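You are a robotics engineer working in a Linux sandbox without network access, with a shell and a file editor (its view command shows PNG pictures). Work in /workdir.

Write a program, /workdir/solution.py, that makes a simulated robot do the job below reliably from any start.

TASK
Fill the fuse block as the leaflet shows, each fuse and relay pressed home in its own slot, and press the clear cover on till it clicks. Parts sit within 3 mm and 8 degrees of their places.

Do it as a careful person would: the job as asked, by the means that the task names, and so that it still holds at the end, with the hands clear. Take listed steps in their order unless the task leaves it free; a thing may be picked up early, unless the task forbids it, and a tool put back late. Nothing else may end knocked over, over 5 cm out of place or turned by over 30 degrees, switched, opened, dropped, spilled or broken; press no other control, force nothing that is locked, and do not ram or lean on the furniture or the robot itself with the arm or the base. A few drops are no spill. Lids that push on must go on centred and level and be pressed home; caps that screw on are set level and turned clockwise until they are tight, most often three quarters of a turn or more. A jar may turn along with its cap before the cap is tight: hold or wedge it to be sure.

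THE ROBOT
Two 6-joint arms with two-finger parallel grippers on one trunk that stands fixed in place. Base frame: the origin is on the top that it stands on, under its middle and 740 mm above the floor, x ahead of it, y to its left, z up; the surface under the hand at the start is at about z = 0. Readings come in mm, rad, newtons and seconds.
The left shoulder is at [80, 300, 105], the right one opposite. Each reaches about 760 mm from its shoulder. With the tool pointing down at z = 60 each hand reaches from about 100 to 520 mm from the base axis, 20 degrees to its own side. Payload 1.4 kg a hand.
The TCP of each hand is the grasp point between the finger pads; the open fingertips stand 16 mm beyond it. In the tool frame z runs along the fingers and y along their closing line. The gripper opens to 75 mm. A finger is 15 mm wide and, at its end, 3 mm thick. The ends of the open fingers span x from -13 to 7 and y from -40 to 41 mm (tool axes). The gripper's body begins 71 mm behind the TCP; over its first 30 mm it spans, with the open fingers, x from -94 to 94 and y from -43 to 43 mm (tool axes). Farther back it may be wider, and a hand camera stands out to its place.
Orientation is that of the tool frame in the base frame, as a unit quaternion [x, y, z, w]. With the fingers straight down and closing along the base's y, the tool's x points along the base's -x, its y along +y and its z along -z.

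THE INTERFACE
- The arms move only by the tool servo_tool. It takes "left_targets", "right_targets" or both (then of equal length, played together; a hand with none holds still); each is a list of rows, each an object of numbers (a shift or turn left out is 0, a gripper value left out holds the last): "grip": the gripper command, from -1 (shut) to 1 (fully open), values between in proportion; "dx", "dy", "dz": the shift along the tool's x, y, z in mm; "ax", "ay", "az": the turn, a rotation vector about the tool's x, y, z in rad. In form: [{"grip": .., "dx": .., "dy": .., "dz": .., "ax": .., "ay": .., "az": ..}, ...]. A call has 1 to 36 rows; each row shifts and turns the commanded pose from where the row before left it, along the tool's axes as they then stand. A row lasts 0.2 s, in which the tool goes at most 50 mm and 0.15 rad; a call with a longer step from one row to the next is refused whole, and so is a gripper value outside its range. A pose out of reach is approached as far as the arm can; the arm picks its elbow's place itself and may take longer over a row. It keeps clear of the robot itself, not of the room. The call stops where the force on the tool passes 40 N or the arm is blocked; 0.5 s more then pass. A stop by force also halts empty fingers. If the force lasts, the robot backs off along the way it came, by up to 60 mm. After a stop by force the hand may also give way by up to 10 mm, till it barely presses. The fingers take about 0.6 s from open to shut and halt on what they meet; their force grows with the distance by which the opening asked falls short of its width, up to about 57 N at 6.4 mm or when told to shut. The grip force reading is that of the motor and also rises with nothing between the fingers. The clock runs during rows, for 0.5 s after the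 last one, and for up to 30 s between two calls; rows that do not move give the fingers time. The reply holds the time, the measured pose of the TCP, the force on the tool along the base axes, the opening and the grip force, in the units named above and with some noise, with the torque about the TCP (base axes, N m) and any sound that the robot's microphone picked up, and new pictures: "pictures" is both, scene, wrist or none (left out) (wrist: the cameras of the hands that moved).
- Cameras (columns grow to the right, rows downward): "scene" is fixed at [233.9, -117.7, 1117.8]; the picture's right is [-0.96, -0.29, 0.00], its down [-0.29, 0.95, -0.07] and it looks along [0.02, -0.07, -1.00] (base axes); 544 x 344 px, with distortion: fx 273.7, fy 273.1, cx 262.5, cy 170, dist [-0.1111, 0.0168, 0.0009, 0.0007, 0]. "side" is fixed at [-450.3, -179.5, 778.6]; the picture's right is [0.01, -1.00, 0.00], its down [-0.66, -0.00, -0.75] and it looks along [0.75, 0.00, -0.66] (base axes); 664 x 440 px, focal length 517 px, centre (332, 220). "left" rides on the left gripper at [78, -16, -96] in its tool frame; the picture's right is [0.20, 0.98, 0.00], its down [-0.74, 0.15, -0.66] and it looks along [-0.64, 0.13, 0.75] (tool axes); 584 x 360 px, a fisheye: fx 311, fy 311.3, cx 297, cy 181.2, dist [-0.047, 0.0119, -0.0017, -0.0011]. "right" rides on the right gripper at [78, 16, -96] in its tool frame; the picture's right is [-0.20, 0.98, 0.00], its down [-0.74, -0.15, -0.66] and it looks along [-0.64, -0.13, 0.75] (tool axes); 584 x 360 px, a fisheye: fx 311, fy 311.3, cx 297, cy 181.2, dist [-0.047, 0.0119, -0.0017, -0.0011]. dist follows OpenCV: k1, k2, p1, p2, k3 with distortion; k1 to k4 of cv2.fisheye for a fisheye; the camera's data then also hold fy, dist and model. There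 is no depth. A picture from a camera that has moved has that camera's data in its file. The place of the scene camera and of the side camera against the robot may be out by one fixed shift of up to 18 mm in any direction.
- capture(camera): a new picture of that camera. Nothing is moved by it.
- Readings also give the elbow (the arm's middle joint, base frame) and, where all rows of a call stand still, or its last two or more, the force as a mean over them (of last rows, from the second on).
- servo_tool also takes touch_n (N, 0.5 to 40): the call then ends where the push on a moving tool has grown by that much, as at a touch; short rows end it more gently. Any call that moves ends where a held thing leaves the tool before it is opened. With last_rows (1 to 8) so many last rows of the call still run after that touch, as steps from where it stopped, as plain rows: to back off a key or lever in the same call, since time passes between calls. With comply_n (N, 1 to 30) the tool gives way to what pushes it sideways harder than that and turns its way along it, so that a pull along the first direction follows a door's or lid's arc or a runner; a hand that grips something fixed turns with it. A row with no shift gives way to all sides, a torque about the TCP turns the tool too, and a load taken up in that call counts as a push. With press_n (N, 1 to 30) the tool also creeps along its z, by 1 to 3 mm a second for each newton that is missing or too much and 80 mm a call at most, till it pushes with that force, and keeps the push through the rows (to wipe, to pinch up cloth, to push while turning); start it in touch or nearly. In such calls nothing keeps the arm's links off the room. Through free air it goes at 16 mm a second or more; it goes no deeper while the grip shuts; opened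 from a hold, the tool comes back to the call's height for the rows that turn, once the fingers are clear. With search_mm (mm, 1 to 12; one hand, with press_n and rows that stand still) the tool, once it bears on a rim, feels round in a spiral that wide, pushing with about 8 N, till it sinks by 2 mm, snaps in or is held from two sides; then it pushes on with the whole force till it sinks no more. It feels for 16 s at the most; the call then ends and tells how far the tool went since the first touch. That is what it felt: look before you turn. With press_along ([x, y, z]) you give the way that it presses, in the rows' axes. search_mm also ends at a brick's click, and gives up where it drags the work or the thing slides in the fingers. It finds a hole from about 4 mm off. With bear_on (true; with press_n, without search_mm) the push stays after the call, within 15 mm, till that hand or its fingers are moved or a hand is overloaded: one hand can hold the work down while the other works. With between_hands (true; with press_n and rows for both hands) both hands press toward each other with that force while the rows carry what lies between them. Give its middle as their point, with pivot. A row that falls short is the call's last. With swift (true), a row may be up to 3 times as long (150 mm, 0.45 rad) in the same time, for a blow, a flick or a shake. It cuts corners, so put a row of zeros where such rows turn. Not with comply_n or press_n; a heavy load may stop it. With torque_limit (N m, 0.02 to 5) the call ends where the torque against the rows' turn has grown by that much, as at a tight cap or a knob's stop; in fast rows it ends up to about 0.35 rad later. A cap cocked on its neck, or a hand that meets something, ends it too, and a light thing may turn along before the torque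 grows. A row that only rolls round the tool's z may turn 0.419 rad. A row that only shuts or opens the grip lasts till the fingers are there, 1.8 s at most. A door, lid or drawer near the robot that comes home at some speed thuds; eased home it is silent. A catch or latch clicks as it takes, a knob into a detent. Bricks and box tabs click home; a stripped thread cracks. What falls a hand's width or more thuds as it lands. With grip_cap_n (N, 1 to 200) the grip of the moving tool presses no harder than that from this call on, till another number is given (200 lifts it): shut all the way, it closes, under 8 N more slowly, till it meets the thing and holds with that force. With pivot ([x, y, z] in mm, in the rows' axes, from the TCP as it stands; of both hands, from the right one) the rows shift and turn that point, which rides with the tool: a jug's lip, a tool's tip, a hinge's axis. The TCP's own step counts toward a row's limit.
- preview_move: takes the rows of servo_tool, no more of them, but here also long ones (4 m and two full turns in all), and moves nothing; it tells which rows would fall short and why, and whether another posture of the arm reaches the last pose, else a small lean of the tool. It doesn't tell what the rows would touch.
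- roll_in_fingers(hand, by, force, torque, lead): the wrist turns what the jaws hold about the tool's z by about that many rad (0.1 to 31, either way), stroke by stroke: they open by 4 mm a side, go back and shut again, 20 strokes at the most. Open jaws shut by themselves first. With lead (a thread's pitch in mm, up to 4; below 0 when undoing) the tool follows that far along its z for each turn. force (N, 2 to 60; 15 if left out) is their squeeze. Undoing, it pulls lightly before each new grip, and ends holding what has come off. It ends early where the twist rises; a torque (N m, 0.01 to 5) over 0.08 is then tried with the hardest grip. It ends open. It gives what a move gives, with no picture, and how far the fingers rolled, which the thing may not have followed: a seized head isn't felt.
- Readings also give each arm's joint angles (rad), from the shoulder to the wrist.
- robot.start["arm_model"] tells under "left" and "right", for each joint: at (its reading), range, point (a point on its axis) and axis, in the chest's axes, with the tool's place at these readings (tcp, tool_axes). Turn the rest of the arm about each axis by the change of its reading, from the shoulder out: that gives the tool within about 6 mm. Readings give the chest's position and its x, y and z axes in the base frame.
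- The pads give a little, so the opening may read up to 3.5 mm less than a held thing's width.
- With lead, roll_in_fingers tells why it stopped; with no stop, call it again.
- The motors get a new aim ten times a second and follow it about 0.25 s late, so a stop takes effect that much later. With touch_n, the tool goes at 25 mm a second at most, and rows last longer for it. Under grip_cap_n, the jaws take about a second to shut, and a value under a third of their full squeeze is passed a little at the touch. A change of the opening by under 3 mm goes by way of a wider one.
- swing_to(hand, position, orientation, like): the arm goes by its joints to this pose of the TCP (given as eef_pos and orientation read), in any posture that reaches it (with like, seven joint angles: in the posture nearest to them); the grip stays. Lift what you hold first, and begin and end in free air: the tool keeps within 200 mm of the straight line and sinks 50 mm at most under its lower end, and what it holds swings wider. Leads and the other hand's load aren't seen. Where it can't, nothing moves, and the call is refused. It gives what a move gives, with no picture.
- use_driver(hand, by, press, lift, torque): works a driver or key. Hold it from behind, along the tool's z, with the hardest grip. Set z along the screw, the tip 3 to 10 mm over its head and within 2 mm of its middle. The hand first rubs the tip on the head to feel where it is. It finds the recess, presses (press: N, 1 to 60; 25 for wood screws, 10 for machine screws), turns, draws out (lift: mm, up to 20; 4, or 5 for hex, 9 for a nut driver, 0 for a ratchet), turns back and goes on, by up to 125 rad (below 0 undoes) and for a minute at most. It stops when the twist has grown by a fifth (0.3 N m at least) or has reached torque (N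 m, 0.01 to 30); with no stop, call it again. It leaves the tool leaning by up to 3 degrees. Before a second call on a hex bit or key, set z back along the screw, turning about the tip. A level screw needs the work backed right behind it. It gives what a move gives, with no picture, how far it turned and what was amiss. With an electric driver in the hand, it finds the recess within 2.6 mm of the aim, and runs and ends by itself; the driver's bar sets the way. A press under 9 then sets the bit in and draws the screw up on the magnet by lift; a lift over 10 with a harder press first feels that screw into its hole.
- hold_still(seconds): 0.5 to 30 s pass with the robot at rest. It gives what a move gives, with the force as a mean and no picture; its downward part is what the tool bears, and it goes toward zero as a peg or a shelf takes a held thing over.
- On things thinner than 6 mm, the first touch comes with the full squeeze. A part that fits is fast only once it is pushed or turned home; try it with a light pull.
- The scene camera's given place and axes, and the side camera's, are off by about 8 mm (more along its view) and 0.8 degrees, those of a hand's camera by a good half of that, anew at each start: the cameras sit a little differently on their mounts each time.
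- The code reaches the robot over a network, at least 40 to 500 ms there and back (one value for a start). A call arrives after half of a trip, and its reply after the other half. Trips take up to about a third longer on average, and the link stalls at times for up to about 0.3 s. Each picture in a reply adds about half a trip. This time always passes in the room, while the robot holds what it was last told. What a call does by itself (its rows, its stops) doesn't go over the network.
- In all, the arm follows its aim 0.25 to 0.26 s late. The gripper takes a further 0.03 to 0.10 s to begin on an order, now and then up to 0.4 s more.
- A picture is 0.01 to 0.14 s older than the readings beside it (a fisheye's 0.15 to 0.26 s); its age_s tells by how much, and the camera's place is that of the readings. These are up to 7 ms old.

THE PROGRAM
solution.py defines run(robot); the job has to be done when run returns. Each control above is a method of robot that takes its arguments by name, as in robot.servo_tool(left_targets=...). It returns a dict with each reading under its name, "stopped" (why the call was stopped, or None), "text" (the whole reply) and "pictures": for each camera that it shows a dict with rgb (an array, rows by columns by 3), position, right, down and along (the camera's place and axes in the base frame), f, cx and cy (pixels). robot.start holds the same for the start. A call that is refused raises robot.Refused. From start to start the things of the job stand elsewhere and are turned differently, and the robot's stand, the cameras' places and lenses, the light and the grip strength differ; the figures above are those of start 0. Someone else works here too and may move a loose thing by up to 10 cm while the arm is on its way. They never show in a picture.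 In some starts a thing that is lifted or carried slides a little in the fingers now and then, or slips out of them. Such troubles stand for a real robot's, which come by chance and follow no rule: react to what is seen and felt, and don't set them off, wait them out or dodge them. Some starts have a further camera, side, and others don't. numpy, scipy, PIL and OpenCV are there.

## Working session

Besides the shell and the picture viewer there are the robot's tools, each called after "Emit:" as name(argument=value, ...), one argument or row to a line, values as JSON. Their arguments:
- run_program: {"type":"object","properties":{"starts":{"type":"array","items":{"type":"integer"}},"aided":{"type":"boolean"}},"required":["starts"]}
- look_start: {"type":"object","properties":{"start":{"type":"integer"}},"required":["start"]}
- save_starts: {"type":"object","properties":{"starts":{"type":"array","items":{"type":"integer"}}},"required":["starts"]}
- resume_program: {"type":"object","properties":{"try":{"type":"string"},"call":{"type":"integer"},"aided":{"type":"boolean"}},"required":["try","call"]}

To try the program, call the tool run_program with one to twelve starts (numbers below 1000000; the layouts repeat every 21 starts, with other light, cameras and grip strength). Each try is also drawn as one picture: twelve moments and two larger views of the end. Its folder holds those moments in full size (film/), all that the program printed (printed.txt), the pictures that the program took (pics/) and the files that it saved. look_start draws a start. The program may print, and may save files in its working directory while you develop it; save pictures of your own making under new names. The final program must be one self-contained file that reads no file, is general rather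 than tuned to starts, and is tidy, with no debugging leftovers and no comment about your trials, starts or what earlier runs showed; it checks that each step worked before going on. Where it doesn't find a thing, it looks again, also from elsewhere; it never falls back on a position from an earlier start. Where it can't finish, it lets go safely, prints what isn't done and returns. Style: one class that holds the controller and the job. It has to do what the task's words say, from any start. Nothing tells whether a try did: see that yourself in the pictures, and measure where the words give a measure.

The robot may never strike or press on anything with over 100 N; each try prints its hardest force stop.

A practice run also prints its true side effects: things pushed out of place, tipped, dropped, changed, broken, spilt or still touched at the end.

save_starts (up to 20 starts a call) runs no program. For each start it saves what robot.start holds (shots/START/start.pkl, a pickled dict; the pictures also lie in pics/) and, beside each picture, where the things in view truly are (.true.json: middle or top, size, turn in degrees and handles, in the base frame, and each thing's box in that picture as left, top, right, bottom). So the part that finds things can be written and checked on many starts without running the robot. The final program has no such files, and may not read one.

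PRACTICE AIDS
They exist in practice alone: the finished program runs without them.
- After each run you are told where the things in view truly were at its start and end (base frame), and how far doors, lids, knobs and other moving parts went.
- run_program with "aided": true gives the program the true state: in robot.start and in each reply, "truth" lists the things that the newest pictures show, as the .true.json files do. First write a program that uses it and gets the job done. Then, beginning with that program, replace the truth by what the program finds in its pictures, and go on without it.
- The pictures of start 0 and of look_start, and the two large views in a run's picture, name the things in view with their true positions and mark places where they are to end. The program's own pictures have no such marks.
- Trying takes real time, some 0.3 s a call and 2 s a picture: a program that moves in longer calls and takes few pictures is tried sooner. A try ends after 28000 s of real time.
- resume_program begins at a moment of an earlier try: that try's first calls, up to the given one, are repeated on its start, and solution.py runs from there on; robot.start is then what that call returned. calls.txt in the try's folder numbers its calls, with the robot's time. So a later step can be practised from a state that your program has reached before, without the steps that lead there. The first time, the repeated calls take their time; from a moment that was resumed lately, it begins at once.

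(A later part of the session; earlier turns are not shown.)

View /workdir/tmp/m.png

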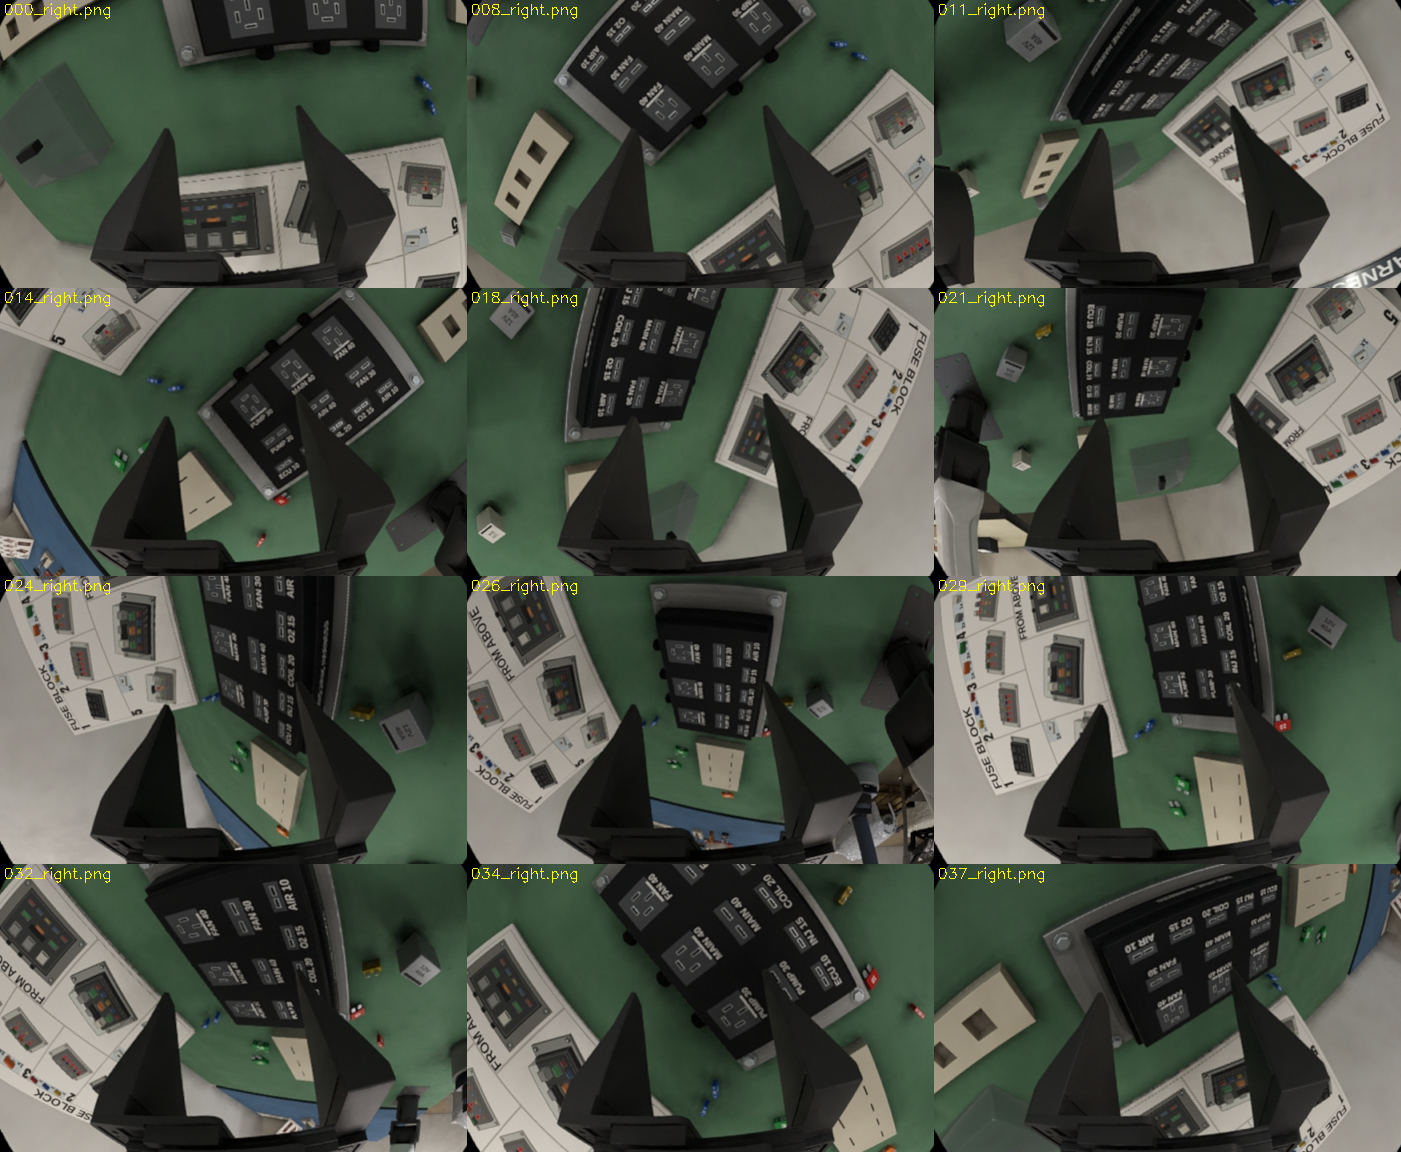

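```bash
cd /workdir; cat dev3.py; cat devutil.py; cat src/y_job.py
```

```text
import sys; sys.path.insert(0,'/workdir')
from devutil import *
from mont import mont
import traceback
def short(x):
    if isinstance(x,(float,np.floating)): return '%.2f'%x
    return str(x)
class Dev(FuseBlockJob):
    """the job, with a log"""
    def begin(j):
        j.out=open('out.txt','w'); j.log=[]; j.ims=[]; j.labs=[]; j.cur=None
    def p(j,*a): print(*map(short,a),file=j.out,flush=True)
    def trace(j,*a): j.p('     ',*a)
    def note(j,part,what): j.p('      note',what,j.latched,j.tr(part))
    def tr(j,part):
        c=j.middle(part) if not part.carried else apply(j.tool(j.busy)@part.hold,part.shape.middle)
        T=[t for t in j.reply.get('truth',[]) if t['name'].startswith(part.colour) and part.kind.replace('relay','cube') in t['name'] or part.kind=='cover' and 'cover' in t['name']]
        if not T: return ''
        S=part.shape; f=part.frame if not part.carried else j.tool(j.busy)@part.hold; c=apply(f,(S.corners.min(0)+S.corners.max(0))/2)
        t=min(T,key=lambda t: np.linalg.norm(c-t['centre'])); return 'T-me %s yaw %s tilt %s (me %.0f)'%((t['centre']-c).round(1),t['yaw'],t['tilt'],np.arccos(np.clip(f[2,2],-1,1))/DEG)
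    def take_reply(j,arm,reply,path=()):
        super().take_reply(arm,reply,path)
        extra=[l for l in reply['text'].split('\n') if l and not l.startswith(('left_','right_','t:','chest','right joints','left joints','left ','right '))]
        extra=[l for l in extra if not l.startswith(('picture','truth','stops so far'))]+[l for l in reply['text'].split('\n') if l.startswith(('left ','right ')) and 'joints allow' not in l]
        if reply['stopped'] or extra: j.p('      !',j.robot.n,round(reply['t']),(reply['stopped'] or '')[:90],str(extra)[:200],'w',j.width(arm))
    def keep(j,what,part,view,frame,**kw):
        j.log.append(dict(what=what,kind=part.kind,colour=part.colour,frame=frame,view=slim(view),t=j.reply['t'],n=j.robot.n,truth=j.reply.get('truth'),block=j.block,**kw))
        j.ims.append(overlay(j,view,part.shape,frame,*({'cover':(180,0.6)}.get(part.kind,(72,1.5))))); j.labs.append('%d %s'%(j.robot.n,what))
    def confirm(j,part,view):
        f=part.frame; super().confirm(part,view); j.keep('hover',part,view,part.frame,thought=f,flat=part.flat); j.p('      ',j.tr(part))
    def fit_held(j,part,view,doubt,ground=None):
        h0=part.hold; super().fit_held(part,view,doubt,ground); S=part.shape; f=j.tool(view.arm,view.joints)@part.hold
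        j.p('      held',ground is not None,getattr(view,'patches',0),'moved',apply(part.hold,S.middle)-apply(h0,S.middle),turn_vector(part.hold[:3,:3]@h0[:3,:3].T)/DEG,np.array(j.agreement([view],S,f)),'w',j.width(view.arm),j.tr(part))
        j.keep('held',part,view,f,hold0=h0,hold=part.hold,ground=ground,tool=j.tool(view.arm,view.joints))
    def make_move(j,p,m):
        j.p('MOVE n',j.robot.n,'t',round(j.reply['t']),p.colour,p.kind,'at',apply(inverse(j.block),j.middle(p)).round(),m.arm.name,'askew'*(m.pick is not m.grip),'xyz'[np.abs(m.axes[:,1]).argmax()],round(slant(p.frame@m.pick)/DEG),round(slant(m.target.frame@m.grip)/DEG),'open',m.opening,m.release,'HOME' if m.target.slot and m.target.slot.colour==p.colour else 'SLOT' if m.target.slot else 'to',apply(inverse(j.block),m.target.frame[:3,3]).round())
        super().make_move(p,m)
        if p.home: j.p('   HOME',round(j.reply['t']))
    def push(j,arm,start,point,forces):
        r=super().push(arm,start,point,forces)
        if len(forces)==1 and forces[0][2]<-4: j.p('      press',-forces[0][2],r,j.latched,np.array(j.reply[arm.name+'_ft_force']))
        return r
    def shut(j,arm):
        a=j.tool(arm); super().shut(arm); j.p('      closed',j.width(arm),(j.tool(arm)-a)[:3,3])
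    def recover(j,p,m):
        j.p('RECOVER',j.robot.n,sys.exc_info()[1],'w',j.width(m.arm),p.carried); super().recover(p,m)
    def find_again(j,p):
        j.p('FIND AGAIN',j.robot.n,p.colour,p.kind); super().find_again(p); j.listing()
    def listing(j):
        j.p('   parts',' '.join('%s%s%s%s%s'%(p.kind[0],p.colour[0],apply(inverse(j.block),j.middle(p))[:2].round().astype(int).tolist(),'' if p.sure else '?','' if p.frame[2,2]>.99 else '/%d'%round(np.arccos(np.clip(p.frame[2,2],-1,1))/DEG)) for p in j.parts+[j.cover] if p and not p.home))
    def survey(j,views):
        j.p('SURVEY',j.robot.n,round(j.reply['t'])); super().survey(views); j.listing()
    def resolve(j,part,views):
        r=super().resolve(part,views); j.log.append(dict(what='resolve',kind=part.kind,colour=part.colour,frame=part.frame,views=[slim(v) for v in views],n=j.robot.n,sure=part.sure,truth=j.reply.get('truth'),block=j.block)); return r
    def work_on(j,slot,last):
        j.checkpoint(); return super().work_on(slot,last)
    def checkpoint(j):
        keep={k:vars(j).pop(k) for k in ('out','ims','labs','log')}; s=[a.sightings for a in j.arms]
        for a in j.arms: a.sightings=[copy.copy(v) for v in a.sightings[:1]]
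        try: dump(j,'state_%d.pkl'%j.robot.n)
        finally:
            vars(j).update(keep)
            for a,x in zip(j.arms,s): a.sightings=x
    def finish(j):
        arms=[copy.copy(x) for x in j.arms]
        for x in arms: x.sightings=[]
        pickle.dump(dict(log=j.log,arms=arms,block=j.block,leaflet=j.leaflet,face=j.face,patches=j.face_patches,parts=j.parts,cover=j.cover,holders=j.holders),open('log.pkl','wb'))
        for k in range(0,len(j.ims),35): mont(j.ims[k:k+35],7,1,'m%d.png'%(k//35),j.labs[k:k+35])
        j.p('END',round(j.reply['t']),j.robot.n,'cpu',round(time.process_time()),time.strftime('%H:%M:%S'))
def whole(robot):
    j=Dev(Spy(robot)); j.begin(); j.p('start',time.strftime('%H:%M:%S'))
    try: j.run()
    except Exception: j.p(traceback.format_exc()); print('crashed')
    j.finish()
def resumed(robot,state):
    j=restore(robot,state,Dev); j.begin(); j.reply=robot.start; j.shyness=getattr(j,'shyness',0); j.failed_grips=getattr(j,'failed_grips',[])
    for p in j.parts+[j.cover]:
        if p: p.shape=SHAPES[p.kind]
    try: j.fill_block(); j.travel(j.busy,j.busy.parked)
    except Exception: j.p(traceback.format_exc()); print('crashed')
    j.finish()
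import sys,pickle,copy,time; sys.path[:0]=['/workdir','/workdir/tmp']
from job import *
import job
np.set_printoptions(precision=2,suppress=True,linewidth=200)
def slim(v):
    d={k:x for k,x in vars(v).items() if k not in('grey','colours','off_mat','arm','free','rgb','paints','maps')}
    d['rgb']=v.rgb.astype(np.uint8); d['free']=v.free.astype(np.uint8); d['arm']=v.arm.name if v.arm else None
    return d
def fat(d):
    v=Record(**d); v.rgb=v.rgb.astype(np.float32); v.free=v.free.astype(np.float32); v.grey=cv2.cvtColor(v.rgb,cv2.COLOR_RGB2GRAY); v.paints={}; v.maps={}; return v
def all_truth(start):
    from cam import truth
    f=[t for t in start['truth'] if t['name']=='leaflet'][0]
    for s in range(21):
        T=truth(s)
        if sum(any(t['name']==u['name'] and t['centre']==u['centre'] for u in T) for t in start['truth'])>=len(start['truth'])-1: return s,T

def offline(L):
    j=FuseBlockJob.__new__(FuseBlockJob); j.arms=L['arms']; j.block=L['block']; j.leaflet=L.get('leaflet'); j.holders=[]; j.parts=[]; j.cover=None
    j.busy=None; j.failed_grips=[]; j.shyness=0
    for a in j.arms: a.parked=np.array([-a.sign*1.95,-0.4,1.7,1.3,0,0])
    j.face,j.face_patches=j.draw_face(); j.random=np.random.default_rng(0)
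    return j
def wake(j,d):
    v=fat(d); v.arm=next((a for a in j.arms if a.name==d['arm']),None); j.balance(v,j.block); return v
def overlay(j,v,shape,frame,h=40,s=4,centre=None,flip=True):
    c=project(v,apply(frame,shape.middle) if centre is None else centre).round().astype(int)
    im=cv2.copyMakeBorder(v.rgb.astype(np.uint8)[:,:,::-1],400,400,400,400,0)
    c=np.clip(c,-200,700); im=im[c[1]+400-h:c[1]+400+h,c[0]+400-h:c[0]+400+h]
    im=cv2.resize(im,None,fx=s,fy=s,interpolation=cv2.INTER_CUBIC)
    ch,px,out=j.outline(v,shape,frame)
    for k,p in zip(ch,px): cv2.circle(im,tuple((((p-c+h+0.5)*s-0.5)*16).astype(int)),14,(0,255,255) if shape.on_body[k] else (255,0,255),-1,cv2.LINE_AA,4)
    return im[::-1,::-1].copy() if flip else im

class Spy:
    """counts calls, logs replies"""
    def __init__(s,robot,n=0): s.robot=robot; s.start=robot.start; s.n=n; s.Refused=robot.Refused; s.log=[]
    def __getattr__(s,k):
        def f(**kw):
            r=getattr(s.robot,k)(**kw); s.n+=1; return r
        return f
def dump(j,name):
    r=j.robot; j.robot=None; rep=j.reply; j.reply={k:v for k,v in rep.items() if k!='pictures'}
    for a in j.arms:
        for v in a.sightings: v.paints={}; v.maps={}
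    pickle.dump((vars(j),r.n),open(name,'wb')); j.robot=r; j.reply=rep
def restore(robot,name,cls=None):
    d,n=pickle.load(open(name,'rb')); cls=cls or FuseBlockJob; j=cls.__new__(cls); vars(j).update(d); j.robot=Spy(robot,n); return j
def load_truth(j,T,M):
    j.parts=[]; j.holders=[]
    for t in T:
        n=t['name']; R=turn(Z*t['yaw']*DEG)@turn(X*t['tilt']*DEG)
        if n in('fuse holder','relay holder'):
            j.holders.append(Record(frame=M@pose((*t['centre'][:2],0),R),shape=make_shape([box(HOLDERS[n[0]=='r'])]))); continue
        if n=='leaflet' or 'holder' in n or not ('fuse' in n or 'relay' in n): continue
        colour,kind=n.split()[:2]; kind={'cube':'relay','fuse':'cover'}.get(kind,kind); S=SHAPES[kind]; cm=(S.corners.min(0)+S.corners.max(0))/2
        f=pose(np.array(t['centre'])-R@cm,R); low=apply(f,S.corners)[:,2].min(); f[2,3]-=low-min((0,10,18),key=lambda z:abs(z-low)) if min(abs(low-z) for z in (0,10,18))<1.5 else 0
        p=Record(kind=kind,colour='black' if kind=='cover' else colour,shape=S,frame=M@f,sure=True,flat=True,home=False,carried=False,views=[])
        if kind=='cover': j.cover=p
        else: j.parts.append(p)
    # ---- The job ----

    def draw_in(self, arm):
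        """Shuts a hand and draws it straight in toward its shoulder, out of any nook that it starts in."""
        self.set_opening(arm, 0)
        outward = (self.tool(arm, arm.command)[:3, 3] - arm.base) * (1, 1, 0)
        self.move_by(arm, -unit(outward) * np.clip(np.linalg.norm(outward) - 210, 0, 120), 20)

    def use(self, arm):
        """Gives the table to one arm, with the other one parked; an arm is calibrated when it is first used."""
        if arm is not self.busy:
            self.travel(self.busy, self.busy.parked)
            self.busy = arm
        if not arm.calibrated:
            self.calibrate(arm)

    def get_bearings(self):
        """Finds the block and the leaflet, and calibrates the arm that is nearer to the block's right end."""
        view = self.make_view(self.reply["pictures"]["scene"])
        _, self.block = self.search_block(view, np.array([300.0, 0]), 480, np.arange(0, 360, 5) * DEG)
        self.balance(view, self.block)
        self.leaflet = self.find_leaflet([view], self.block @ pose((0, 270, -FACE_Z)),
                                         [((500, 340), 8, range(-24, 25, 2)), ((24, 24), 4, range(-2, 3))])
        behind = inverse(self.block) @ self.leaflet
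        right_end = apply(self.block, 80 * X)
        self.worker, self.helper = sorted(self.arms, key=lambda arm: np.linalg.norm(right_end - arm.base))
        self.busy = self.helper
        self.draw_in(self.helper)
        self.use(self.worker)
        self.leaflet = self.block @ behind
        self.learn_labels(self.worker.sightings)
        for view in self.worker.sightings:
            view.pose = self.camera(self.worker, view.joints)
            self.mask_gripper(view)

    def choose_part(self, slot, last):
        """The loose part that is best for a slot; if none is known, or it is in doubt, the arms search in turn."""
        for arm in (self.worker, self.helper, self.worker, None):
            parts = [part for part in self.known() if part.kind == slot.kind and not part.home]
            best = min((part for part in parts if part.colour == slot.colour), default=None,
                       key=lambda part: (part.failures // 3, not part.sure, part is not last, -round(part.frame[2, 2])))
            if arm is None or best and (best.sure or best.failures % 3 < 2):
                return best
            for part in parts:
                part.sure = False
            self.use(arm)
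            self.survey([])

    def loose_near(self, place, reach, part):
        """The loose parts within reach of a place, apart from one, the nearest first."""
        others = [other for other in self.known() if other is not part and not other.home]
        gaps = [distance_to_solids(place[None], [solid(other.frame, *each) for each in other.shape.boxes])[0]
                for other in others]
        return [others[index] for index in np.argsort(gaps) if gaps[index] < reach]

    def choose_move(self, part, slot):
        """The part to move next and its move: one that lies on the slot, the one given, or a neighbour in its way."""
        empty = {(each.kind, each.colour): each for each in self.slots + [slot]
                 if each.kind == slot.kind and not each.part}
        on_slot = self.loose_near(apply(self.block, slot.place[:3, 3]), part.shape.size[0] / 2 + 3, part)
        options = [(other, empty.get((other.kind, other.colour))) for other in on_slot] + [(part, slot)]
        for chosen, goal in options + [(other, None) for other in self.loose_near(self.middle(part), 70, part)]:
            move = self.plan(chosen, goal)
            if move and not move.arm.calibrated:
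                self.use(move.arm)
                return self.choose_move(part, slot)
            if move:
                return chosen, move
        part.sure = False
        raise Setback("no hand can take it")

    def make_move(self, part, move):
        """Takes a part and puts it down, or stands it in a slot; in a slot for its colour it is pressed home."""
        slot = move.target.slot
        self.use(move.arm)
        self.failed_grips.append(part.frame @ move.pick)
        self.approach(part, move)
        part.sure = False
        self.take(part, move)
        self.failed_grips.pop()
        if not slot:
            known = move.arm is self.worker and move.pick is move.grip and part.flat and part.colour in HUES
            self.put_down(part, move)
            part.sure = known and abs(part.frame[2, 1]) > 0.999
            return
        if slot.colour != part.colour:
            self.insert(part, move, ())
            return
        self.insert(part, move, PRESSES[1:])
        if not self.latched:
            self.press_from_above(part)
        if not self.latched:
            raise Setback("it does not click home")
        part.frame, part.home, part.sure = move.target.frame, True, True
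        slot.part, self.shyness = part, 0

    def recover(self, part, move):
        """Frees the hand after a setback; what it still holds goes back to where it came from."""
        arm, part.sure, part.width = move.arm, False, self.width(move.arm)
        self.use(arm)
        if self.tool(arm)[2, 3] < FACE_Z + 45:
            self.rise(arm, 40)
        if part.carried and part.width > 2.5:
            try:
                self.put_down(part, Record(arm=arm, target=Record(frame=move.source), release=move.opening))
            except Setback:
                pass
        if part.carried:
            frame = self.tool(arm) @ part.hold
            part.frame = shifted(frame, -self.height_above_support(part, frame) * Z)
            self.let_go(part, move)

    def work_on(self, slot, last):
        """Makes one move toward filling a slot; gives the part that it was made with."""
        part = move = None
        try:
            part = self.choose_part(slot, last)
            if part is None:
                slot.tries = MOST_TRIES
                raise Setback("it is nowhere to be seen")
            part, move = self.choose_move(part, slot)
            self.make_move(part, move)
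        except TROUBLES as setback:
            print("%s %s: %s" % (slot.colour, slot.kind, setback))
            slot.setbacks += 1
            if part:
                part.failures += 1
            if move:
                self.recover(part, move)
        if part and not part.sure:
            self.find_again(part)
        return part

    def check_slots(self):
        """Looks at the block from above; a part whose top does not show in its slot is lost."""
        slots = self.slots[:-1]
        tops = [apply(part.frame, grid(part.shape.size[:2] * 0.6, 1).reshape(-1, 3) + part.shape.size[2] * Z)
                for part in (slot.part for slot in slots)]
        middle, spots = self.block[:3, 3], np.array([top.mean(0) for top in tops])
        view = self.look_at([middle], (190, 240),
                            lambda trial: self.shows(trial, spots).min() * unit(trial.pose[:3, 3] - middle)[2] ** 4)
        for slot, top in zip(slots, tops) if view else ():
            pixels = project(view, top)
            colours = sample(view.colours, pixels)
            shown = np.ptp(colours, axis=1) > 22 if slot.colour in HUES else colours.min(1) > 75
            self.trace('check', shown.mean(), sample(view.free, pixels).min())
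            if sample(view.free, pixels).min() > 0.5 and shown.mean() < 0.15:
                self.parts = [part for part in self.parts if part is not slot.part]
                slot.part = None

    def fill_block(self):
        """Goes through the leaflet's steps in order; within a step, the slots nearest to the arm come first."""
        last = None
        while True:
            empty = [slot for slot in self.slots if not slot.part]
            step = [slot for slot in empty if slot.kind == empty[0].kind and slot.tries < MOST_TRIES]
            if not step:
                return
            slot = min(step, key=lambda slot: (slot.setbacks // 5, self.distance_to_slot(slot)))
            slot.tries += 1
            try:
                last = self.work_on(slot, last)
                if slot.kind != "cover" and all(each.part for each in self.slots[:-1]):
                    self.check_slots()
            except TROUBLES as setback:
                print(setback)

    def run(self):
        try:
            self.get_bearings()
            self.survey(list(self.worker.sightings))
            if len(self.parts) < len(PLAN):
                self.survey([])
            self.fill_block()
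            self.travel(self.busy, self.busy.parked)
        except TROUBLES as setback:
            print("Stopped:", setback)
        missing = ["%s %s" % (slot.colour, slot.kind) for slot in self.slots if not slot.part]
        print("Not done: " + ", ".join(missing) if missing else "All parts are home and the cover is on.")


def run(robot):
    FuseBlockJob(robot).run()
```

```bash
cd /workdir; cat src/a_head.py src/b_motion.py
```

```text
"""Fills the fuse block as its leaflet shows and presses the clear cover on.

Lengths are in mm and angles in rad; a pose is a 4 x 4 matrix in the base frame.
"""
import re
from itertools import product
from types import SimpleNamespace as Record

import cv2
import numpy as np
from scipy.optimize import least_squares
from scipy.spatial.transform import Rotation

DEG = np.pi / 180
X, Y, Z = np.eye(3)

# The arms: joint ranges and link lengths.
LOWER = np.array([-2.5, -1.535, 0.035, -1.535, -1.535, -2.059])
UPPER = np.array([2.5, 2.059, 3.054, 1.535, 1.535, 2.059])
LINKS = np.array([[0, 0, 0], [20, 0, 0], [0, 0, 264], [-60, 0, 245], [0, 0, 74], [0, 0, 0]], float)
AXES = (2, 1, 1, 1, 0, 2)
WRIST_TO_TCP = np.array([44, 0, 166.3])
BACKLASH = 0.13 * DEG
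SIDEWAYS = np.array([1.2, 0, 0, 0, 1.2, 1.2]) * DEG
STIFFNESS = np.array([80e3, 80e3, 80e3, 10e3, 10e3, 10e3])  # N mm per rad
USUAL_LAG = np.array([-0.4, -0.15, 0.35, -0.2, -0.3, -0.4]) * DEG

# The gripper, in the tool frame.
FULL_OPENING = 75.0
TIP = np.array([1.0, 0, 16])
FINGER_PROFILE = (  # z, x of the back edge, thickness; the front edge is straight
    (16, -4, 3), (10, -8, 4), (4, -13, 5), (-6, -22, 7), (-16, -32, 11), (-26, -43, 15), (-36, -54, 19),
    (-48, -75, 23), (-56, -98, 25), (-70, -98, 25))
FINGER_FRONT, FINGER_WIDTH = 6.5, 15

# The block, in a frame on the middle of its face: x along the rows, y toward the relays.
FACE_Z, LEDGE_Z, PLATE_Z = 44.0, 32.0, 10.0
FACE_SIZE, BODY_SIZE, PLATE_SIZE = (189, 118), (198, 128), (260, 148)
BENCH_LOW, BENCH_HIGH = np.array([-650, -370]), np.array([650, 400])  # a wall stands at its far edge
SEARCH_SIZE, BENCH_SIZE, CELL = (1080, 560), (1260, 720), 3
LEAFLET_SIZE, LEAN = (420, 297), 27 * DEG
PLAN = (  # the leaflet's steps in order: kind, colour and place of each part
    ("small", "red", -70, -41), ("small", "blue", -35, -41), ("small", "yellow", 0, -41),
    ("small", "blue", 35, -41), ("small", "red", 70, -41),
    ("maxi", "green", -58, -10), ("maxi", "orange", 0, -10), ("maxi", "green", 58, -10),
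    ("relay", "white", -58, 35), ("relay", "grey", 0, 35), ("relay", "grey", 58, 35))
SOCKETS = {  # printed pad, and its slots as x, y, width, depth
    "small": ((23.4, 9.6), ((-4.67, 0, 5.8, 1.4), (4.67, 0, 5.8, 1.4))),
    "maxi": ((33.2, 13.3), ((-8.2, 0, 8.5, 1.4), (8.2, 0, 8.5, 1.4))),
    "relay": ((32, 32), ((0, 8.5, 6.7, 1.4), (0, -8.35, 1.4, 6.7), (-8.4, 0, 1.4, 6.7), (8.4, 0, 1.4, 6.7)))}
MAP_SCALE, MAP_SIZE = 3, (220, 150)
MAT = np.array([81.0, 115, 93])

# The parts, in a frame under the middle of the body: x along the width, z toward the top.
# The cover's handle counts as its body.
BODIES = {"small": (19.1, 5.1, 12.4), "maxi": (29.2, 8.9, 21.6), "relay": (27.4, 27.4, 26.4),
          "cover": (58.6, 13.2, 17.4)}
BLADE_LENGTHS = {"small": 6.6, "maxi": 12.7, "relay": 11.3, "cover": 12}
LID = (197, 127, 48)
STRIPE = np.linspace((-9, -10.5, 26.7), (9, -10.5, 26.7), 10)
PRESSES = (12, 20, 28, 36)
LATCH_SOUNDS = {"snap": True, "click": True, "pop": False}
MOST_TRIES = 15
HOLDERS = ((200, 92, 18), (200, 56, 18))
HUES = {"red": 2, "orange": 23, "yellow": 46, "green": 136, "blue": 219}


def turn(vector):
    """The rotation matrix of a rotation vector."""
    return cv2.Rodrigues(np.asarray(vector, float))[0]


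def turn_vector(matrix):
    return Rotation.from_matrix(matrix[:3, :3]).as_rotvec()


def pose(place=(0, 0, 0), axes=None):
    result = np.eye(4)
    result[:3, 3] = place
    if axes is not None:
        result[:3, :3] = axes
    return result


def nudge(values):
    """The pose of a shift and a rotation vector."""
    return pose(values[:3], turn(values[3:6]))


def difference(a, b):
    """Shift and rotation vector that lead from pose a to pose b, in the axes of a."""
    step = inverse(a) @ b
    return np.r_[step[:3, 3], turn_vector(step)]


def inverse(frame):
    return pose(-frame[:3, 3] @ frame[:3, :3], frame[:3, :3].T)


def apply(frame, points):
    return np.asarray(points, float) @ frame[:3, :3].T + frame[:3, 3]


def shifted(frame, shift):
    return pose(frame[:3, 3] + shift, frame[:3, :3])


def turned(frame, axes, middle):
    """A frame turned in its own axes about one of its points."""
    return frame @ pose(middle - axes @ middle, axes)


def unit(vector):
    return vector / np.maximum(np.linalg.norm(vector, axis=-1, keepdims=True), 1e-9)


def heading(vector):
    return np.arctan2(vector[1], vector[0])


def raising(up):
    """The least rotation that makes a direction point up."""
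    return turn(unit(np.cross(up, Z)) * np.arccos(np.clip(unit(up)[2], -1, 1)))


def levelled(axes):
    """The nearest axes with which a box lies flat on a face."""
    up = axes[:, np.abs(axes[2]).argmax()]
    return raising(up * np.sign(up[2])) @ axes


def downward(yaw, pitch=0.0, roll=0.0):
    """Tool axes with the fingers down, the camera looking along yaw and the tips pitched that way."""
    return turn(Z * yaw) @ turn(-Y * pitch) @ turn(X * roll) @ np.diag([-1.0, 1, -1])


def chain(stand, joints):
    """The frames of the six joints and of the tool."""
    frames, place, axes = [], stand[:3, 3], stand[:3, :3]
    for link, axis, angle in zip(LINKS, AXES, joints):
        place = place + axes @ link
        axes = axes @ turn(np.eye(3)[axis] * angle)
        frames.append(pose(place, axes))
    return frames + [pose(place + axes @ WRIST_TO_TCP, axes)]


def sag(joints):
    """How far the joints give under the arm's own weight."""
    upper, fore, hand = np.cumsum(joints[1:4])
    wrist = np.sin(hand) * (0.83 + 0.52 * np.cos(joints[4]))
    elbow = wrist + 4.4 * np.sin(fore) - 1.4 * np.cos(fore)
    shoulder = elbow + 7.8 * np.sin(upper)
    return DEG * np.array([0, 0.05 * shoulder, 0.1 * elbow, 0.35 * wrist, 0.31 * np.sin(joints[4]) * np.cos(hand), 0])


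def solve_joints(stand, tool):
    """The joint angles that put the tool at a pose, or None where it is too far."""
    tool = inverse(stand) @ tool
    wrist = apply(tool, -WRIST_TO_TCP)
    swing = heading(wrist)
    local = turn(-Z * swing) @ tool[:3, :3]
    pitch = np.arctan2(local[0, 2], local[2, 2]) % (2 * np.pi)
    out = np.hypot(wrist[0], wrist[1]) - LINKS[1, 0] - LINKS[4, 2] * np.sin(pitch)
    up = wrist[2] - LINKS[4, 2] * np.cos(pitch)
    upper, fore = LINKS[2, 2], np.linalg.norm(LINKS[3])
    cosine = (out ** 2 + up ** 2 - upper ** 2 - fore ** 2) / (2 * upper * fore)
    if abs(cosine) > 1:
        return None
    bend = np.arccos(cosine)
    shoulder = np.arctan2(out, up) - np.arctan2(fore * np.sin(bend), upper + fore * cosine)
    elbow = bend + np.arctan2(-LINKS[3, 0], LINKS[3, 2])
    return np.array([swing, shoulder, elbow, pitch - shoulder - elbow,
                     -np.arcsin(np.clip(local[1, 2], -1, 1)), np.arctan2(local[1, 0], local[1, 1])])


def slopes(function, values, step=1e-4):
    """The Jacobian of a function, by differences."""
    here = function(values)
    return np.stack([(function(values + step * e) - here) / step for e in np.eye(len(values))], -1)


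def project(view, points, camera=None):
    """The pixels at which a view shows points."""
    camera = view.pose if camera is None else camera
    local = (np.asarray(points, float) - camera[:3, 3]) @ camera[:3, :3]
    x, y, z, k = local[..., 0], local[..., 1], local[..., 2], view.dist
    if view.fisheye:
        radius = np.hypot(x, y) + 1e-9
        angle = np.minimum(np.arctan2(radius, z), 1.5)
        square = angle * angle
        scale = angle * (1 + square * (k[0] + square * (k[1] + square * (k[2] + square * k[3])))) / radius
        a, b = x * scale, y * scale
    else:
        a, b = x / np.maximum(z, 1), y / np.maximum(z, 1)
        square = np.minimum(a * a + b * b, 2.5)
        scale = 1 + square * (k[0] + square * (k[1] + square * k[4]))
        a, b = (a * scale + 2 * k[2] * a * b + k[3] * (square + 2 * a * a),
                b * scale + 2 * k[3] * a * b + k[2] * (square + 2 * b * b))
    return np.stack([a, b], -1) * view.focal + view.centre


def rays(view, pixels):
    """The directions in which a view sees pixels."""
    flat = (np.asarray(pixels, float) - view.centre) / view.focal
    bent = np.linalg.norm(flat, axis=-1) + 1e-9
    true, k = bent, view.dist
    for _ in range(10):
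        square = true * true
        true = bent / (1 + square * (k[0] + square * (k[1] + square * (k[2] + square * k[3]) * view.fisheye)))
    angle = true if view.fisheye else np.arctan(true)
    local = np.concatenate([flat * (np.sin(angle) / bent)[..., None], np.cos(angle)[..., None]], -1)
    return local @ view.pose[:3, :3].T


def sample(image, pixels, outside=0.0):
    """An image's values at fractional pixels."""
    flat = np.asarray(pixels, np.float32).reshape(-1, 2)
    spots = np.resize(flat, (len(flat) // 256 + 1, 256, 2))
    values = cv2.remap(image, spots, None, cv2.INTER_LINEAR, borderValue=(outside,) * 4)
    return values.reshape((-1,) + image.shape[2:])[:len(flat)].reshape(np.shape(pixels)[:-1] + image.shape[2:])


def grid(size, scale):
    """The points of a level raster around the origin; rows run along y and columns along x."""
    x, y = ((np.arange(round(s * scale)) + 0.5) / scale - s / 2 for s in size)
    return np.stack(np.broadcast_arrays(x[None], y[:, None], 0.0), -1)


def best_match(image, template):
    """Score and fractional offset from the image's middle at which a template fits best."""
    scores = np.nan_to_num(cv2.matchTemplate(image, template, cv2.TM_CCOEFF_NORMED))
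    _, score, _, (column, row) = cv2.minMaxLoc(scores)
    offset = np.array([column, row]) - (np.array(scores.shape[::-1]) - 1) / 2
    for axis, (line, at) in enumerate(((scores[row], column), (scores[:, column], row))):
        if not 0 < at < len(line) - 1:
            return 0.0, offset
        offset[axis] += (line[at - 1] - line[at + 1]) / min(2 * (line[at - 1] - 2 * line[at] + line[at + 1]), -1e-9)
    return score, offset


def corners(low, high):
    return np.array(list(product(*zip(low, high))), float)


def box(size, foot=(0, 0, 0)):
    """The two corners of a box that stands on a point."""
    return np.array([(-0.5, -0.5, 0), (0.5, 0.5, 1)]) * size + foot


def solid(frame, low, high):
    """An obstacle: the box between two corners in a frame."""
    low, high = np.array(low, float), np.array(high, float)
    return inverse(frame @ pose((low + high) / 2)), (high - low) / 2


def distance_to_solids(points, solids):
    result = np.full(len(points), np.inf)
    for to_box, half in solids:
        beyond = np.abs(apply(to_box, points)) - half
        result = np.minimum(result, np.linalg.norm(np.maximum(beyond, 0), axis=1) + np.minimum(beyond.max(1), 0))
    return result


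def distance_to_rod(points, start, end):
    along = np.clip((points - start) @ (end - start) / ((end - start) @ (end - start)), 0, 1)
    return np.linalg.norm(points - start - along[:, None] * (end - start), axis=1)


def make_shape(boxes, spacing=1.5):
    """A thing made of boxes, the first being its body, with points along their edges."""
    boxes, edges = np.array(boxes, float), []
    for index, (low, high) in enumerate(boxes):
        for along, first, second in product(range(3), (0, 1), (0, 1)):
            length = high[along] - low[along] - 2.4
            for place in np.linspace(1.2, 1.2 + length, 2 + int(length / spacing)) if length > 0 else ():
                a, b = (along + 1) % 3, (along + 2) % 3
                point = low + np.eye(3)[along] * place
                point[a], point[b] = boxes[index, first, a], boxes[index, second, b]
                edges.append((point, np.eye(3)[along], np.eye(3)[a] * (2 * first - 1), np.eye(3)[b] * (2 * second - 1),
                              np.full(3, index)))
    points, ways, first, second, index = np.array(edges).transpose(1, 0, 2)
    keep = (index[:, 0] == 0) | (points[:, 2] != 0)
    return Record(boxes=boxes, points=points[keep], ways=ways[keep], faces=np.stack([first, second], 1)[keep],
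                  on_body=index[keep, 0] == 0, middle=boxes[0].mean(0), size=np.ptp(boxes[0], axis=0),
                  corners=np.vstack([corners(*box) for box in boxes]))


def part_shape(kind):
    if kind == "cover":
        return make_shape([box(BODIES[kind]), box(LID, (0, 0, -LID[2]))])
    length = BLADE_LENGTHS[kind]
    return make_shape([box(BODIES[kind])] + [box((wide - 0.6, deep - 0.6, length), (x, y, -length))
                                             for x, y, wide, deep in SOCKETS[kind][1]])


def hidden_by(boxes, points, eye):
    """Which points lie behind one of the boxes, seen from the eye."""
    way = eye - points
    way = np.where(np.abs(way) < 1e-6, 1e-6, way)[:, None]
    low, high = (boxes[:, 0] + 0.05 - points[:, None]) / way, (boxes[:, 1] - 0.05 - points[:, None]) / way
    return (np.maximum(np.minimum(low, high).max(-1), 0) < np.minimum(np.maximum(low, high).min(-1), 1)).any(-1)


def ramp(values, low, high):
    return np.clip((values - low) / (high - low), 0, 1)


def slant(frame):
    """How far a tool's fingers are from pointing straight down."""
    return np.arccos(np.clip(-frame[2, 2], -1, 1))


def box_orientations(step=10 * DEG):
    """Axes in which a box can lie, evenly spread: first those flat on a face, then all others."""
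    flat = [turn(Z * yaw) @ turn(axis * np.pi / 2) for axis in (0 * X, X, Y) for yaw in np.arange(0, np.pi, step / 2)]
    spread = Rotation.random(round(8 * np.pi ** 2 / step ** 3), random_state=0)
    return np.vstack([flat, spread[np.abs(spread.as_quat()).argmax(1) == 3].as_matrix()]), len(flat)


def finger_edges():
    """Points along the edges of one finger, with its pad at y = 0."""
    z, back, thickness = np.array(FINGER_PROFILE[::-1], float).T
    levels = np.r_[np.arange(16, -14, -3), np.arange(-14, -48, -4), -48, -50, -52, -54, -56, -70]
    backs, thick = np.minimum(np.interp(levels, z, back), -FINGER_WIDTH / 2), np.interp(levels, z, thickness)
    points = [np.c_[backs, share * thick, levels] for share in (0, 0.5, 1)]
    points += [np.c_[np.full(len(levels), FINGER_FRONT), share * thick, levels] for share in (0, 1)]
    return np.vstack(points + [TIP, TIP + thick[0] * Y])


FINGER = finger_edges()
FINGER_END = FINGER[FINGER[:, 2] > 3] * (1, 0, 1)
ORIENTATIONS, FLAT_COUNT = box_orientations()
SHAPES = {kind: part_shape(kind) for kind in BODIES}
BARE_BODIES = {kind: make_shape([box(size)]) for kind, size in BODIES.items()}
RIM = np.vstack([np.linspace((-0.3, 0.5, 0), (0.3, 0.5, 0), 4) @ turn(Z * quarter * np.pi / 2) for quarter in range(4)])
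PECKS = grid((7.5, 9.5), 2).reshape(-1, 3)
FLIPS = [np.eye(3), turn(X * np.pi)]
CUBE_TURNS = FLIPS + [turn(sign * axis * np.pi / 2) for axis in (X, Y) for sign in (1, -1)]


class Setback(Exception):
    """A step did not work."""


TROUBLES = (Setback, ValueError, cv2.error)  # the last two come from a fit that a poor picture leaves without data


class FuseBlockJob:
    """The controller of both arms, and the job that they do."""

    def __init__(self, robot):
        self.robot = robot
        self.reply = robot.start
< truncated lines 354-400 >
... reckons it."""
        return chain(pose(arm.base), joints)[-1]

    @staticmethod
    def frames(arm, joints):
        return chain(arm.stand, joints + arm.offsets + sag(joints))

    def tool(self, arm, joints=None):
        """The true pose of the tool."""
        return self.frames(arm, arm.joints if joints is None else joints)[-1]

    def camera(self, arm, joints=None):
        return self.tool(arm, joints) @ arm.mount @ nudge(arm.mount_error)

    @staticmethod
    def joints_for(arm, tool, spare=0.04):
        """The joint readings at which the tool truly has a pose, or None if it is out of reach."""
        joints = solve_joints(arm.stand, tool)
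        if joints is None:
            return None
        joints = joints - arm.offsets
        joints = joints - sag(joints)
        inside = (joints > LOWER + spare).all() and (joints < UPPER - spare).all()
        return joints if inside and joints[2] > 0.33 + 8 * min(spare, 0.04) else None

    def posture(self, arm, tool):
        joints = self.joints_for(arm, tool, 0.0)
        if joints is None:
            raise Setback("a pose is out of reach")
        return joints

    def width(self, arm):
        return self.reply[arm.name + "_width"]

    # ---- Keeping clear ----

    @staticmethod
    def hand_points(arm, opening):
        """Points on the outside of the gripper and its camera, in the tool frame."""
        finger = FINGER + opening / 2 * Y
        body = [(x, y, z) for x in np.linspace(-92, 8, 5) for y in np.linspace(-43, 43, 7) for z in (-68, -95)]
        stalk = np.linspace((-10, 0, -105), arm.mount[:3, 3], 5)
        housing = apply(arm.mount, corners((-13, -13, -22), (13, 13, 3)))
        return np.vstack([finger, finger * (1, -1, 1), body, stalk, housing])

    @staticmethod
    def link_balls(frames):
        """Balls that hold the arm's links, from the elbow to the gripper's motor: middles and radii."""
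        forearm = apply(frames[2], np.linspace((-60, 0, 0), (-60, 0, 245), 6))
        wrist = np.vstack([frames[3][:3, 3], apply(frames[3], [(-45, 0, 74), (0, 0, 74)]),
                           apply(frames[5], [(0, 0, 30), (0, 0, 60)])])
        return np.vstack([forearm, wrist]), np.r_[np.full(6, 42), 42, 38, 38, 32, 32]

    def gaps(self, arm, joints, solids, hand):
        """How far each point of the arm stays from the solids and from the rest of the robot.

        The last gap is that of the wrist from the first joint's axis, near which the robot cannot follow rows.
        """
        frames = self.frames(arm, joints)
        balls, radii = self.link_balls(frames)
        points = np.vstack([apply(frames[-1], hand), balls])
        radii = np.r_[np.zeros(len(hand)), radii]
        gaps = np.minimum(distance_to_rod(points, 0 * Z, 1200 * Z) - 40, distance_to_rod(points, 0 * Z, 60 * Z) - 52)
        for other in self.arms:
            foot = other.base * (1, 1, 0)
            post = np.minimum(distance_to_rod(points, foot, other.base) - 58,
                              distance_to_rod(points, foot + (0, -73, 35), foot + (0, 73, 35)) - 42)
            if other is arm:
                post = np.minimum(post, distance_to_rod(points, frames[1][:3, 3], frames[2][:3, 3]) - 38)
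                post[len(hand):len(hand) + 7] = np.inf
            else:
                theirs = self.frames(other, other.command if arm is self.busy else other.parked)
                spine = [frame[:3, 3] for frame in theirs[1:4]] + [apply(theirs[-1], (0, 0, -50))]
                for start, end, radius in zip(spine, spine[1:], (50, 80, 115)):
                    post = np.minimum(post, distance_to_rod(points, start, end) - radius)
            gaps = np.minimum(gaps, post)
        outward = apply(inverse(frames[0]), frames[4][:3, 3])[0]
        return np.r_[np.minimum(gaps - self.shyness, distance_to_solids(points, solids)) - radii, outward - 50]

    def room(self, arm, joints, solids, hand):
        return self.gaps(arm, joints, solids, hand).min()

    def furniture(self):
        """The solids that the arm passes over on its way, taken tall enough for any part on them."""
        solids = [solid(pose(), (-2000, -2000, -100), (2000, 2000, 40 if self.cover else 60))]
        solids.append(solid(self.block, (-100, -65, -FACE_Z), (100, 65, 30)))
        if self.cover and not self.cover.carried:
            solids.append(solid(self.cover.frame, (-105, -70, -LID[2]), (105, 70, 20)))
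        return solids + self.backdrop()

    def backdrop(self):
        """The solids of the leaflet and of the wall behind it."""
        board = self.leaflet @ pose(axes=turn(-X * LEAN))
        return [solid(board, (-220, -2, -10), (220, 175, 305)),
                solid(self.block, (-2000, BENCH_HIGH[1], -100), (2000, 900, 2000))]

    # ---- Moving ----

    def rows(self, arm, path):
        """The steps of the tool that lead along a path of joint readings."""
        frames = [self.nominal(arm, joints) for joints in [arm.command] + list(path)]
        return [dict(zip(("dx", "dy", "dz", "ax", "ay", "az"), map(float, difference(a, b))))
                for a, b in zip(frames, frames[1:])]

    def allowed(self, arm, path):
        """As much of a short path as the robot will follow, which keeps clear of itself."""
        if min(self.room(arm, joints, [], self.hand_points(arm, self.width(arm))) for joints in path) > 30:
            return path
        reply = self.robot.preview_move(**{arm.name + "_targets": self.rows(arm, path[:36])})
        short = re.search(r"fall short: row (\d+)", reply["text"])
        return path[:int(short[1]) - 1] if short else path

    def servo(self, arm, rows, path=(), **options):
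        """Plays rows that lead along a path, and takes in the reply."""
        try:
            self.take_reply(arm, self.robot.servo_tool(**{arm.name + "_targets": rows}, **options), path)
        except self.robot.Refused as refusal:
            arm.command, arm.adrift = arm.joints, True
            raise Setback("the robot refused a move") from refusal
        return self.reply

    def send(self, arm, path, still=0, **options):
        """Plays joint readings as rows of the tool, in as many calls as it takes; False if it was stopped."""
        rows = self.rows(arm, path) + [{"dx": 0.0} for _ in range(still)]
        rows[0]["grip"] = 2 * arm.opening / FULL_OPENING - 1
        pictures = options.pop("pictures", "none")
        for first in range(0, len(rows), 36):
            last = first + 36 >= len(rows)
            reply = self.servo(arm, rows[first:first + 36], path[first:first + 36],
                               pictures=pictures if last else "none", **options)
            if reply["stopped"]:
                arm.command, arm.adrift = arm.joints, True
                return False
            short = re.search(r"out of reach.*?row (\d+)", reply["text"])
            arm.adrift |= bool(short)
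            if short and len(path):
                # The robot keeps clear of itself by more than was thought, and has dropped the remaining rows.
                row = min(first + int(short[1]), len(path))
                arm.command = np.mean([arm.command, *path][row - 1:row + 1], 0)
                self.shyness = min(self.shyness + 6, 24)
                return False
        if len(path):
            arm.command = path[-1]
        return True

    def in_steps(self, arm, start, goal, stride=30.0, twist=0.13):
        """The joint readings on the straight way between two postures, a row apart."""
        count = 1
        while True:
            path = np.linspace(start, goal, count + 1)
            frames = [self.nominal(arm, joints) for joints in path]
            steps = np.array([difference(a, b) for a, b in zip(frames, frames[1:])])
            excess = max(np.linalg.norm(steps[:, :3], axis=1).max() / stride,
                         np.linalg.norm(steps[:, 3:], axis=1).max() / twist)
            if excess <= 1:
                return list(path[1:])
            count = int(count * excess) + 1

    def way_out(self, arm, joints, solids, hand, margin):
        """Postures that lead away from all that is near, until the arm is a margin clear; None if it is hemmed in."""
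        def crowding(values):
            return np.log(np.exp(-self.gaps(arm, values, solids, hand) / 6).sum(keepdims=True))

        stops = [joints]
        while self.room(arm, stops[-1], solids, hand) < margin:
            if len(stops) > 20:
                return None
            step = -0.05 * unit(slopes(crowding, stops[-1], 0.01)[0] * (1, 1, 1, 1, 0.5, 0.5))
            stops.append(np.clip(stops[-1] + step, LOWER + 0.02, UPPER - 0.02))
        return stops

    def route(self, arm, goal, margin):
        """Postures that lead to the goal in free air, or None: straight, over a rise, or along random trees."""
        solids = self.furniture()
        hand = np.vstack([self.hand_points(arm, max(arm.opening, self.width(arm))), arm.load])
        first, last = (self.way_out(arm, joints, solids, hand, margin + 4) for joints in (arm.command, goal))
        if first is None or last is None:
            return None

        def free(start, end):
            between = self.random.permutation(np.linspace(start, end, 2 + int(np.abs(end - start).max() / 0.04)))
            return all(self.room(arm, joints, solids, hand) >= margin for joints in between)

        def raised(joints):
            return np.clip(joints + (0, -0.14, 0, 0.04, 0, 0), LOWER + 0.05, UPPER - 0.05)

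        start, end = first.pop(), last.pop()
        for stops in ([start, end], [start, raised((start + end) / 2), end], [start, raised(start), raised(end), end]):
            if all(free(a, b) for a, b in zip(stops, stops[1:])):
                return first + stops + last[::-1]
        trees = ([[start]], [[end]])
        for attempt in range(600):
            tree, other = trees[attempt % 2], trees[1 - attempt % 2]
            aim = self.random.uniform((-2.4, -1.0, 0.6, 0.2, -0.9, -1.9), (2.4, 0.8, 2.5, 1.5, 0.9, 1.9))
            branch = min(tree, key=lambda stops: np.linalg.norm((stops[-1] - aim)[:5]))
            new = branch[-1] + unit(aim - branch[-1]) * self.random.uniform(0.15, 0.7)
            if not (LOWER < new).all() or not (new < UPPER).all() or not free(branch[-1], new):
                continue
            tree.append(branch + [new])
            meeting = min(other, key=lambda stops: np.linalg.norm((stops[-1] - new)[:5]))
            if free(new, meeting[-1]):
                stops = (tree[-1] + meeting[::-1])[::1 - 2 * (attempt % 2)]
                first.append(stops.pop(0))
                while stops:
                    stops = stops[next((i for i in range(len(stops) - 1, 0, -1) if free(first[-1], stops[i])), 0):]
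                    first.append(stops.pop(0))
                return first + last[::-1]
        return None

    def restate_command(self, arm):
        """Sets the commanded pose anew, since a stop leaves it unknown by some millimetres."""
        tool = self.nominal(arm, arm.command)
        try:
            self.take_reply(arm, self.robot.swing_to(
                hand=arm.name, position=tool[:3, 3].tolist(),
                orientation=Rotation.from_matrix(tool[:3, :3]).as_quat().tolist(),
                like=[float(angle) for angle in self.reply[arm.name + "_joint angles"]]))
            arm.adrift = False
        except self.robot.Refused:
            pass

    def travel(self, arm, goal, **options):
        """Takes the arm through free air to a posture; if the robot shies from the way there, it tries another."""
        for _ in range(3):
            if arm.adrift or np.abs(arm.command - arm.joints).max() > 0.045:
                self.restate_command(arm)
            stops = self.route(arm, goal, 35) or self.route(arm, goal, 20) or self.route(arm, goal, 8)
            if stops is None:
                break
            path = [joints for a, b in zip(stops, stops[1:]) for joints in self.in_steps(arm, a, b)]
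            if self.send(arm, path, **options):
                return
            if self.reply["stopped"]:
                raise Setback(self.reply["stopped"])
            if np.abs(arm.command - goal).max() < 0.3:
                break
        raise Setback("there is no clear way")

    def glide(self, arm, goal, stride=15.0, lag=False, **options):
        """Takes the tool in a straight line to a pose, aiming off by its lag if asked; False if it was stopped."""
        start = self.tool(arm, arm.command)
        step = difference(start, self.tool(arm, self.posture(arm, goal) + arm.lag) if lag else goal)
        count = int(max(np.linalg.norm(step[:3]) / stride, np.linalg.norm(step[3:]) / 0.1)) + 1
        path = [self.posture(arm, start @ nudge(step * (i + 1) / count)) for i in range(count)]
        return self.send(arm, path, **options)

    def move_by(self, arm, shift, stride=4.0, **options):
        """Shifts the commanded pose in a straight line; False if the arm was stopped."""
        return self.glide(arm, shifted(self.tool(arm, arm.command), shift), stride, **options)

    def rise(self, arm, height):
        """Takes the tool straight up, by as much of a height as is within reach."""
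        tool = self.tool(arm, arm.command)
        for share in (1, 0.7, 0.4):
            if self.joints_for(arm, shifted(tool, share * height * Z), 0) is not None:
                self.move_by(arm, share * height * Z, 10)
                return

    def set_opening(self, arm, opening, **options):
        arm.opening = float(np.clip(opening, 0, FULL_OPENING))
        self.send(arm, [], still=2, **options)

    def shut(self, arm):
        """Shuts a hand in one go, which leaves a standing fuse no time to topple."""
        arm.opening = 0.0
        self.servo(arm, [{"grip": -1.0}] * 2)

    def settle(self, arm, goal, tolerance, tries=3):
        """Brings the tool to a pose by the same short way down, again and again, aiming off by what it missed."""
        target, near, above = (self.posture(arm, shifted(goal, height * Z)) for height in (0, 7, 14))
        for attempt in range(tries):
            path = self.in_steps(arm, arm.command, near + arm.lag, 15) if attempt else []
            path += self.in_steps(arm, (path or [arm.command])[-1], above + SIDEWAYS + arm.lag, 15)
            path += list(np.array([(above + SIDEWAYS + near) / 2, near, (near + target) / 2, target]) + arm.lag)
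            if not self.send(arm, path, still=1):
                raise Setback("the arm was stopped on its way")
            miss = apply(self.tool(arm), TIP) - apply(goal, TIP)
            self.trace('miss', miss)
            if np.linalg.norm(miss * (1, 1, 0.5)) < tolerance * (1 + 0.3 * attempt):
                return
            arm.lag = np.clip(arm.lag + (0.8 if attempt == 0 else 0.5) * (target - arm.joints), -0.04, 0.04)
        if np.linalg.norm(miss) > 7:
            arm.lag, arm.adrift = USUAL_LAG.copy(), True
            raise Setback("the hand does not get to its place")
```

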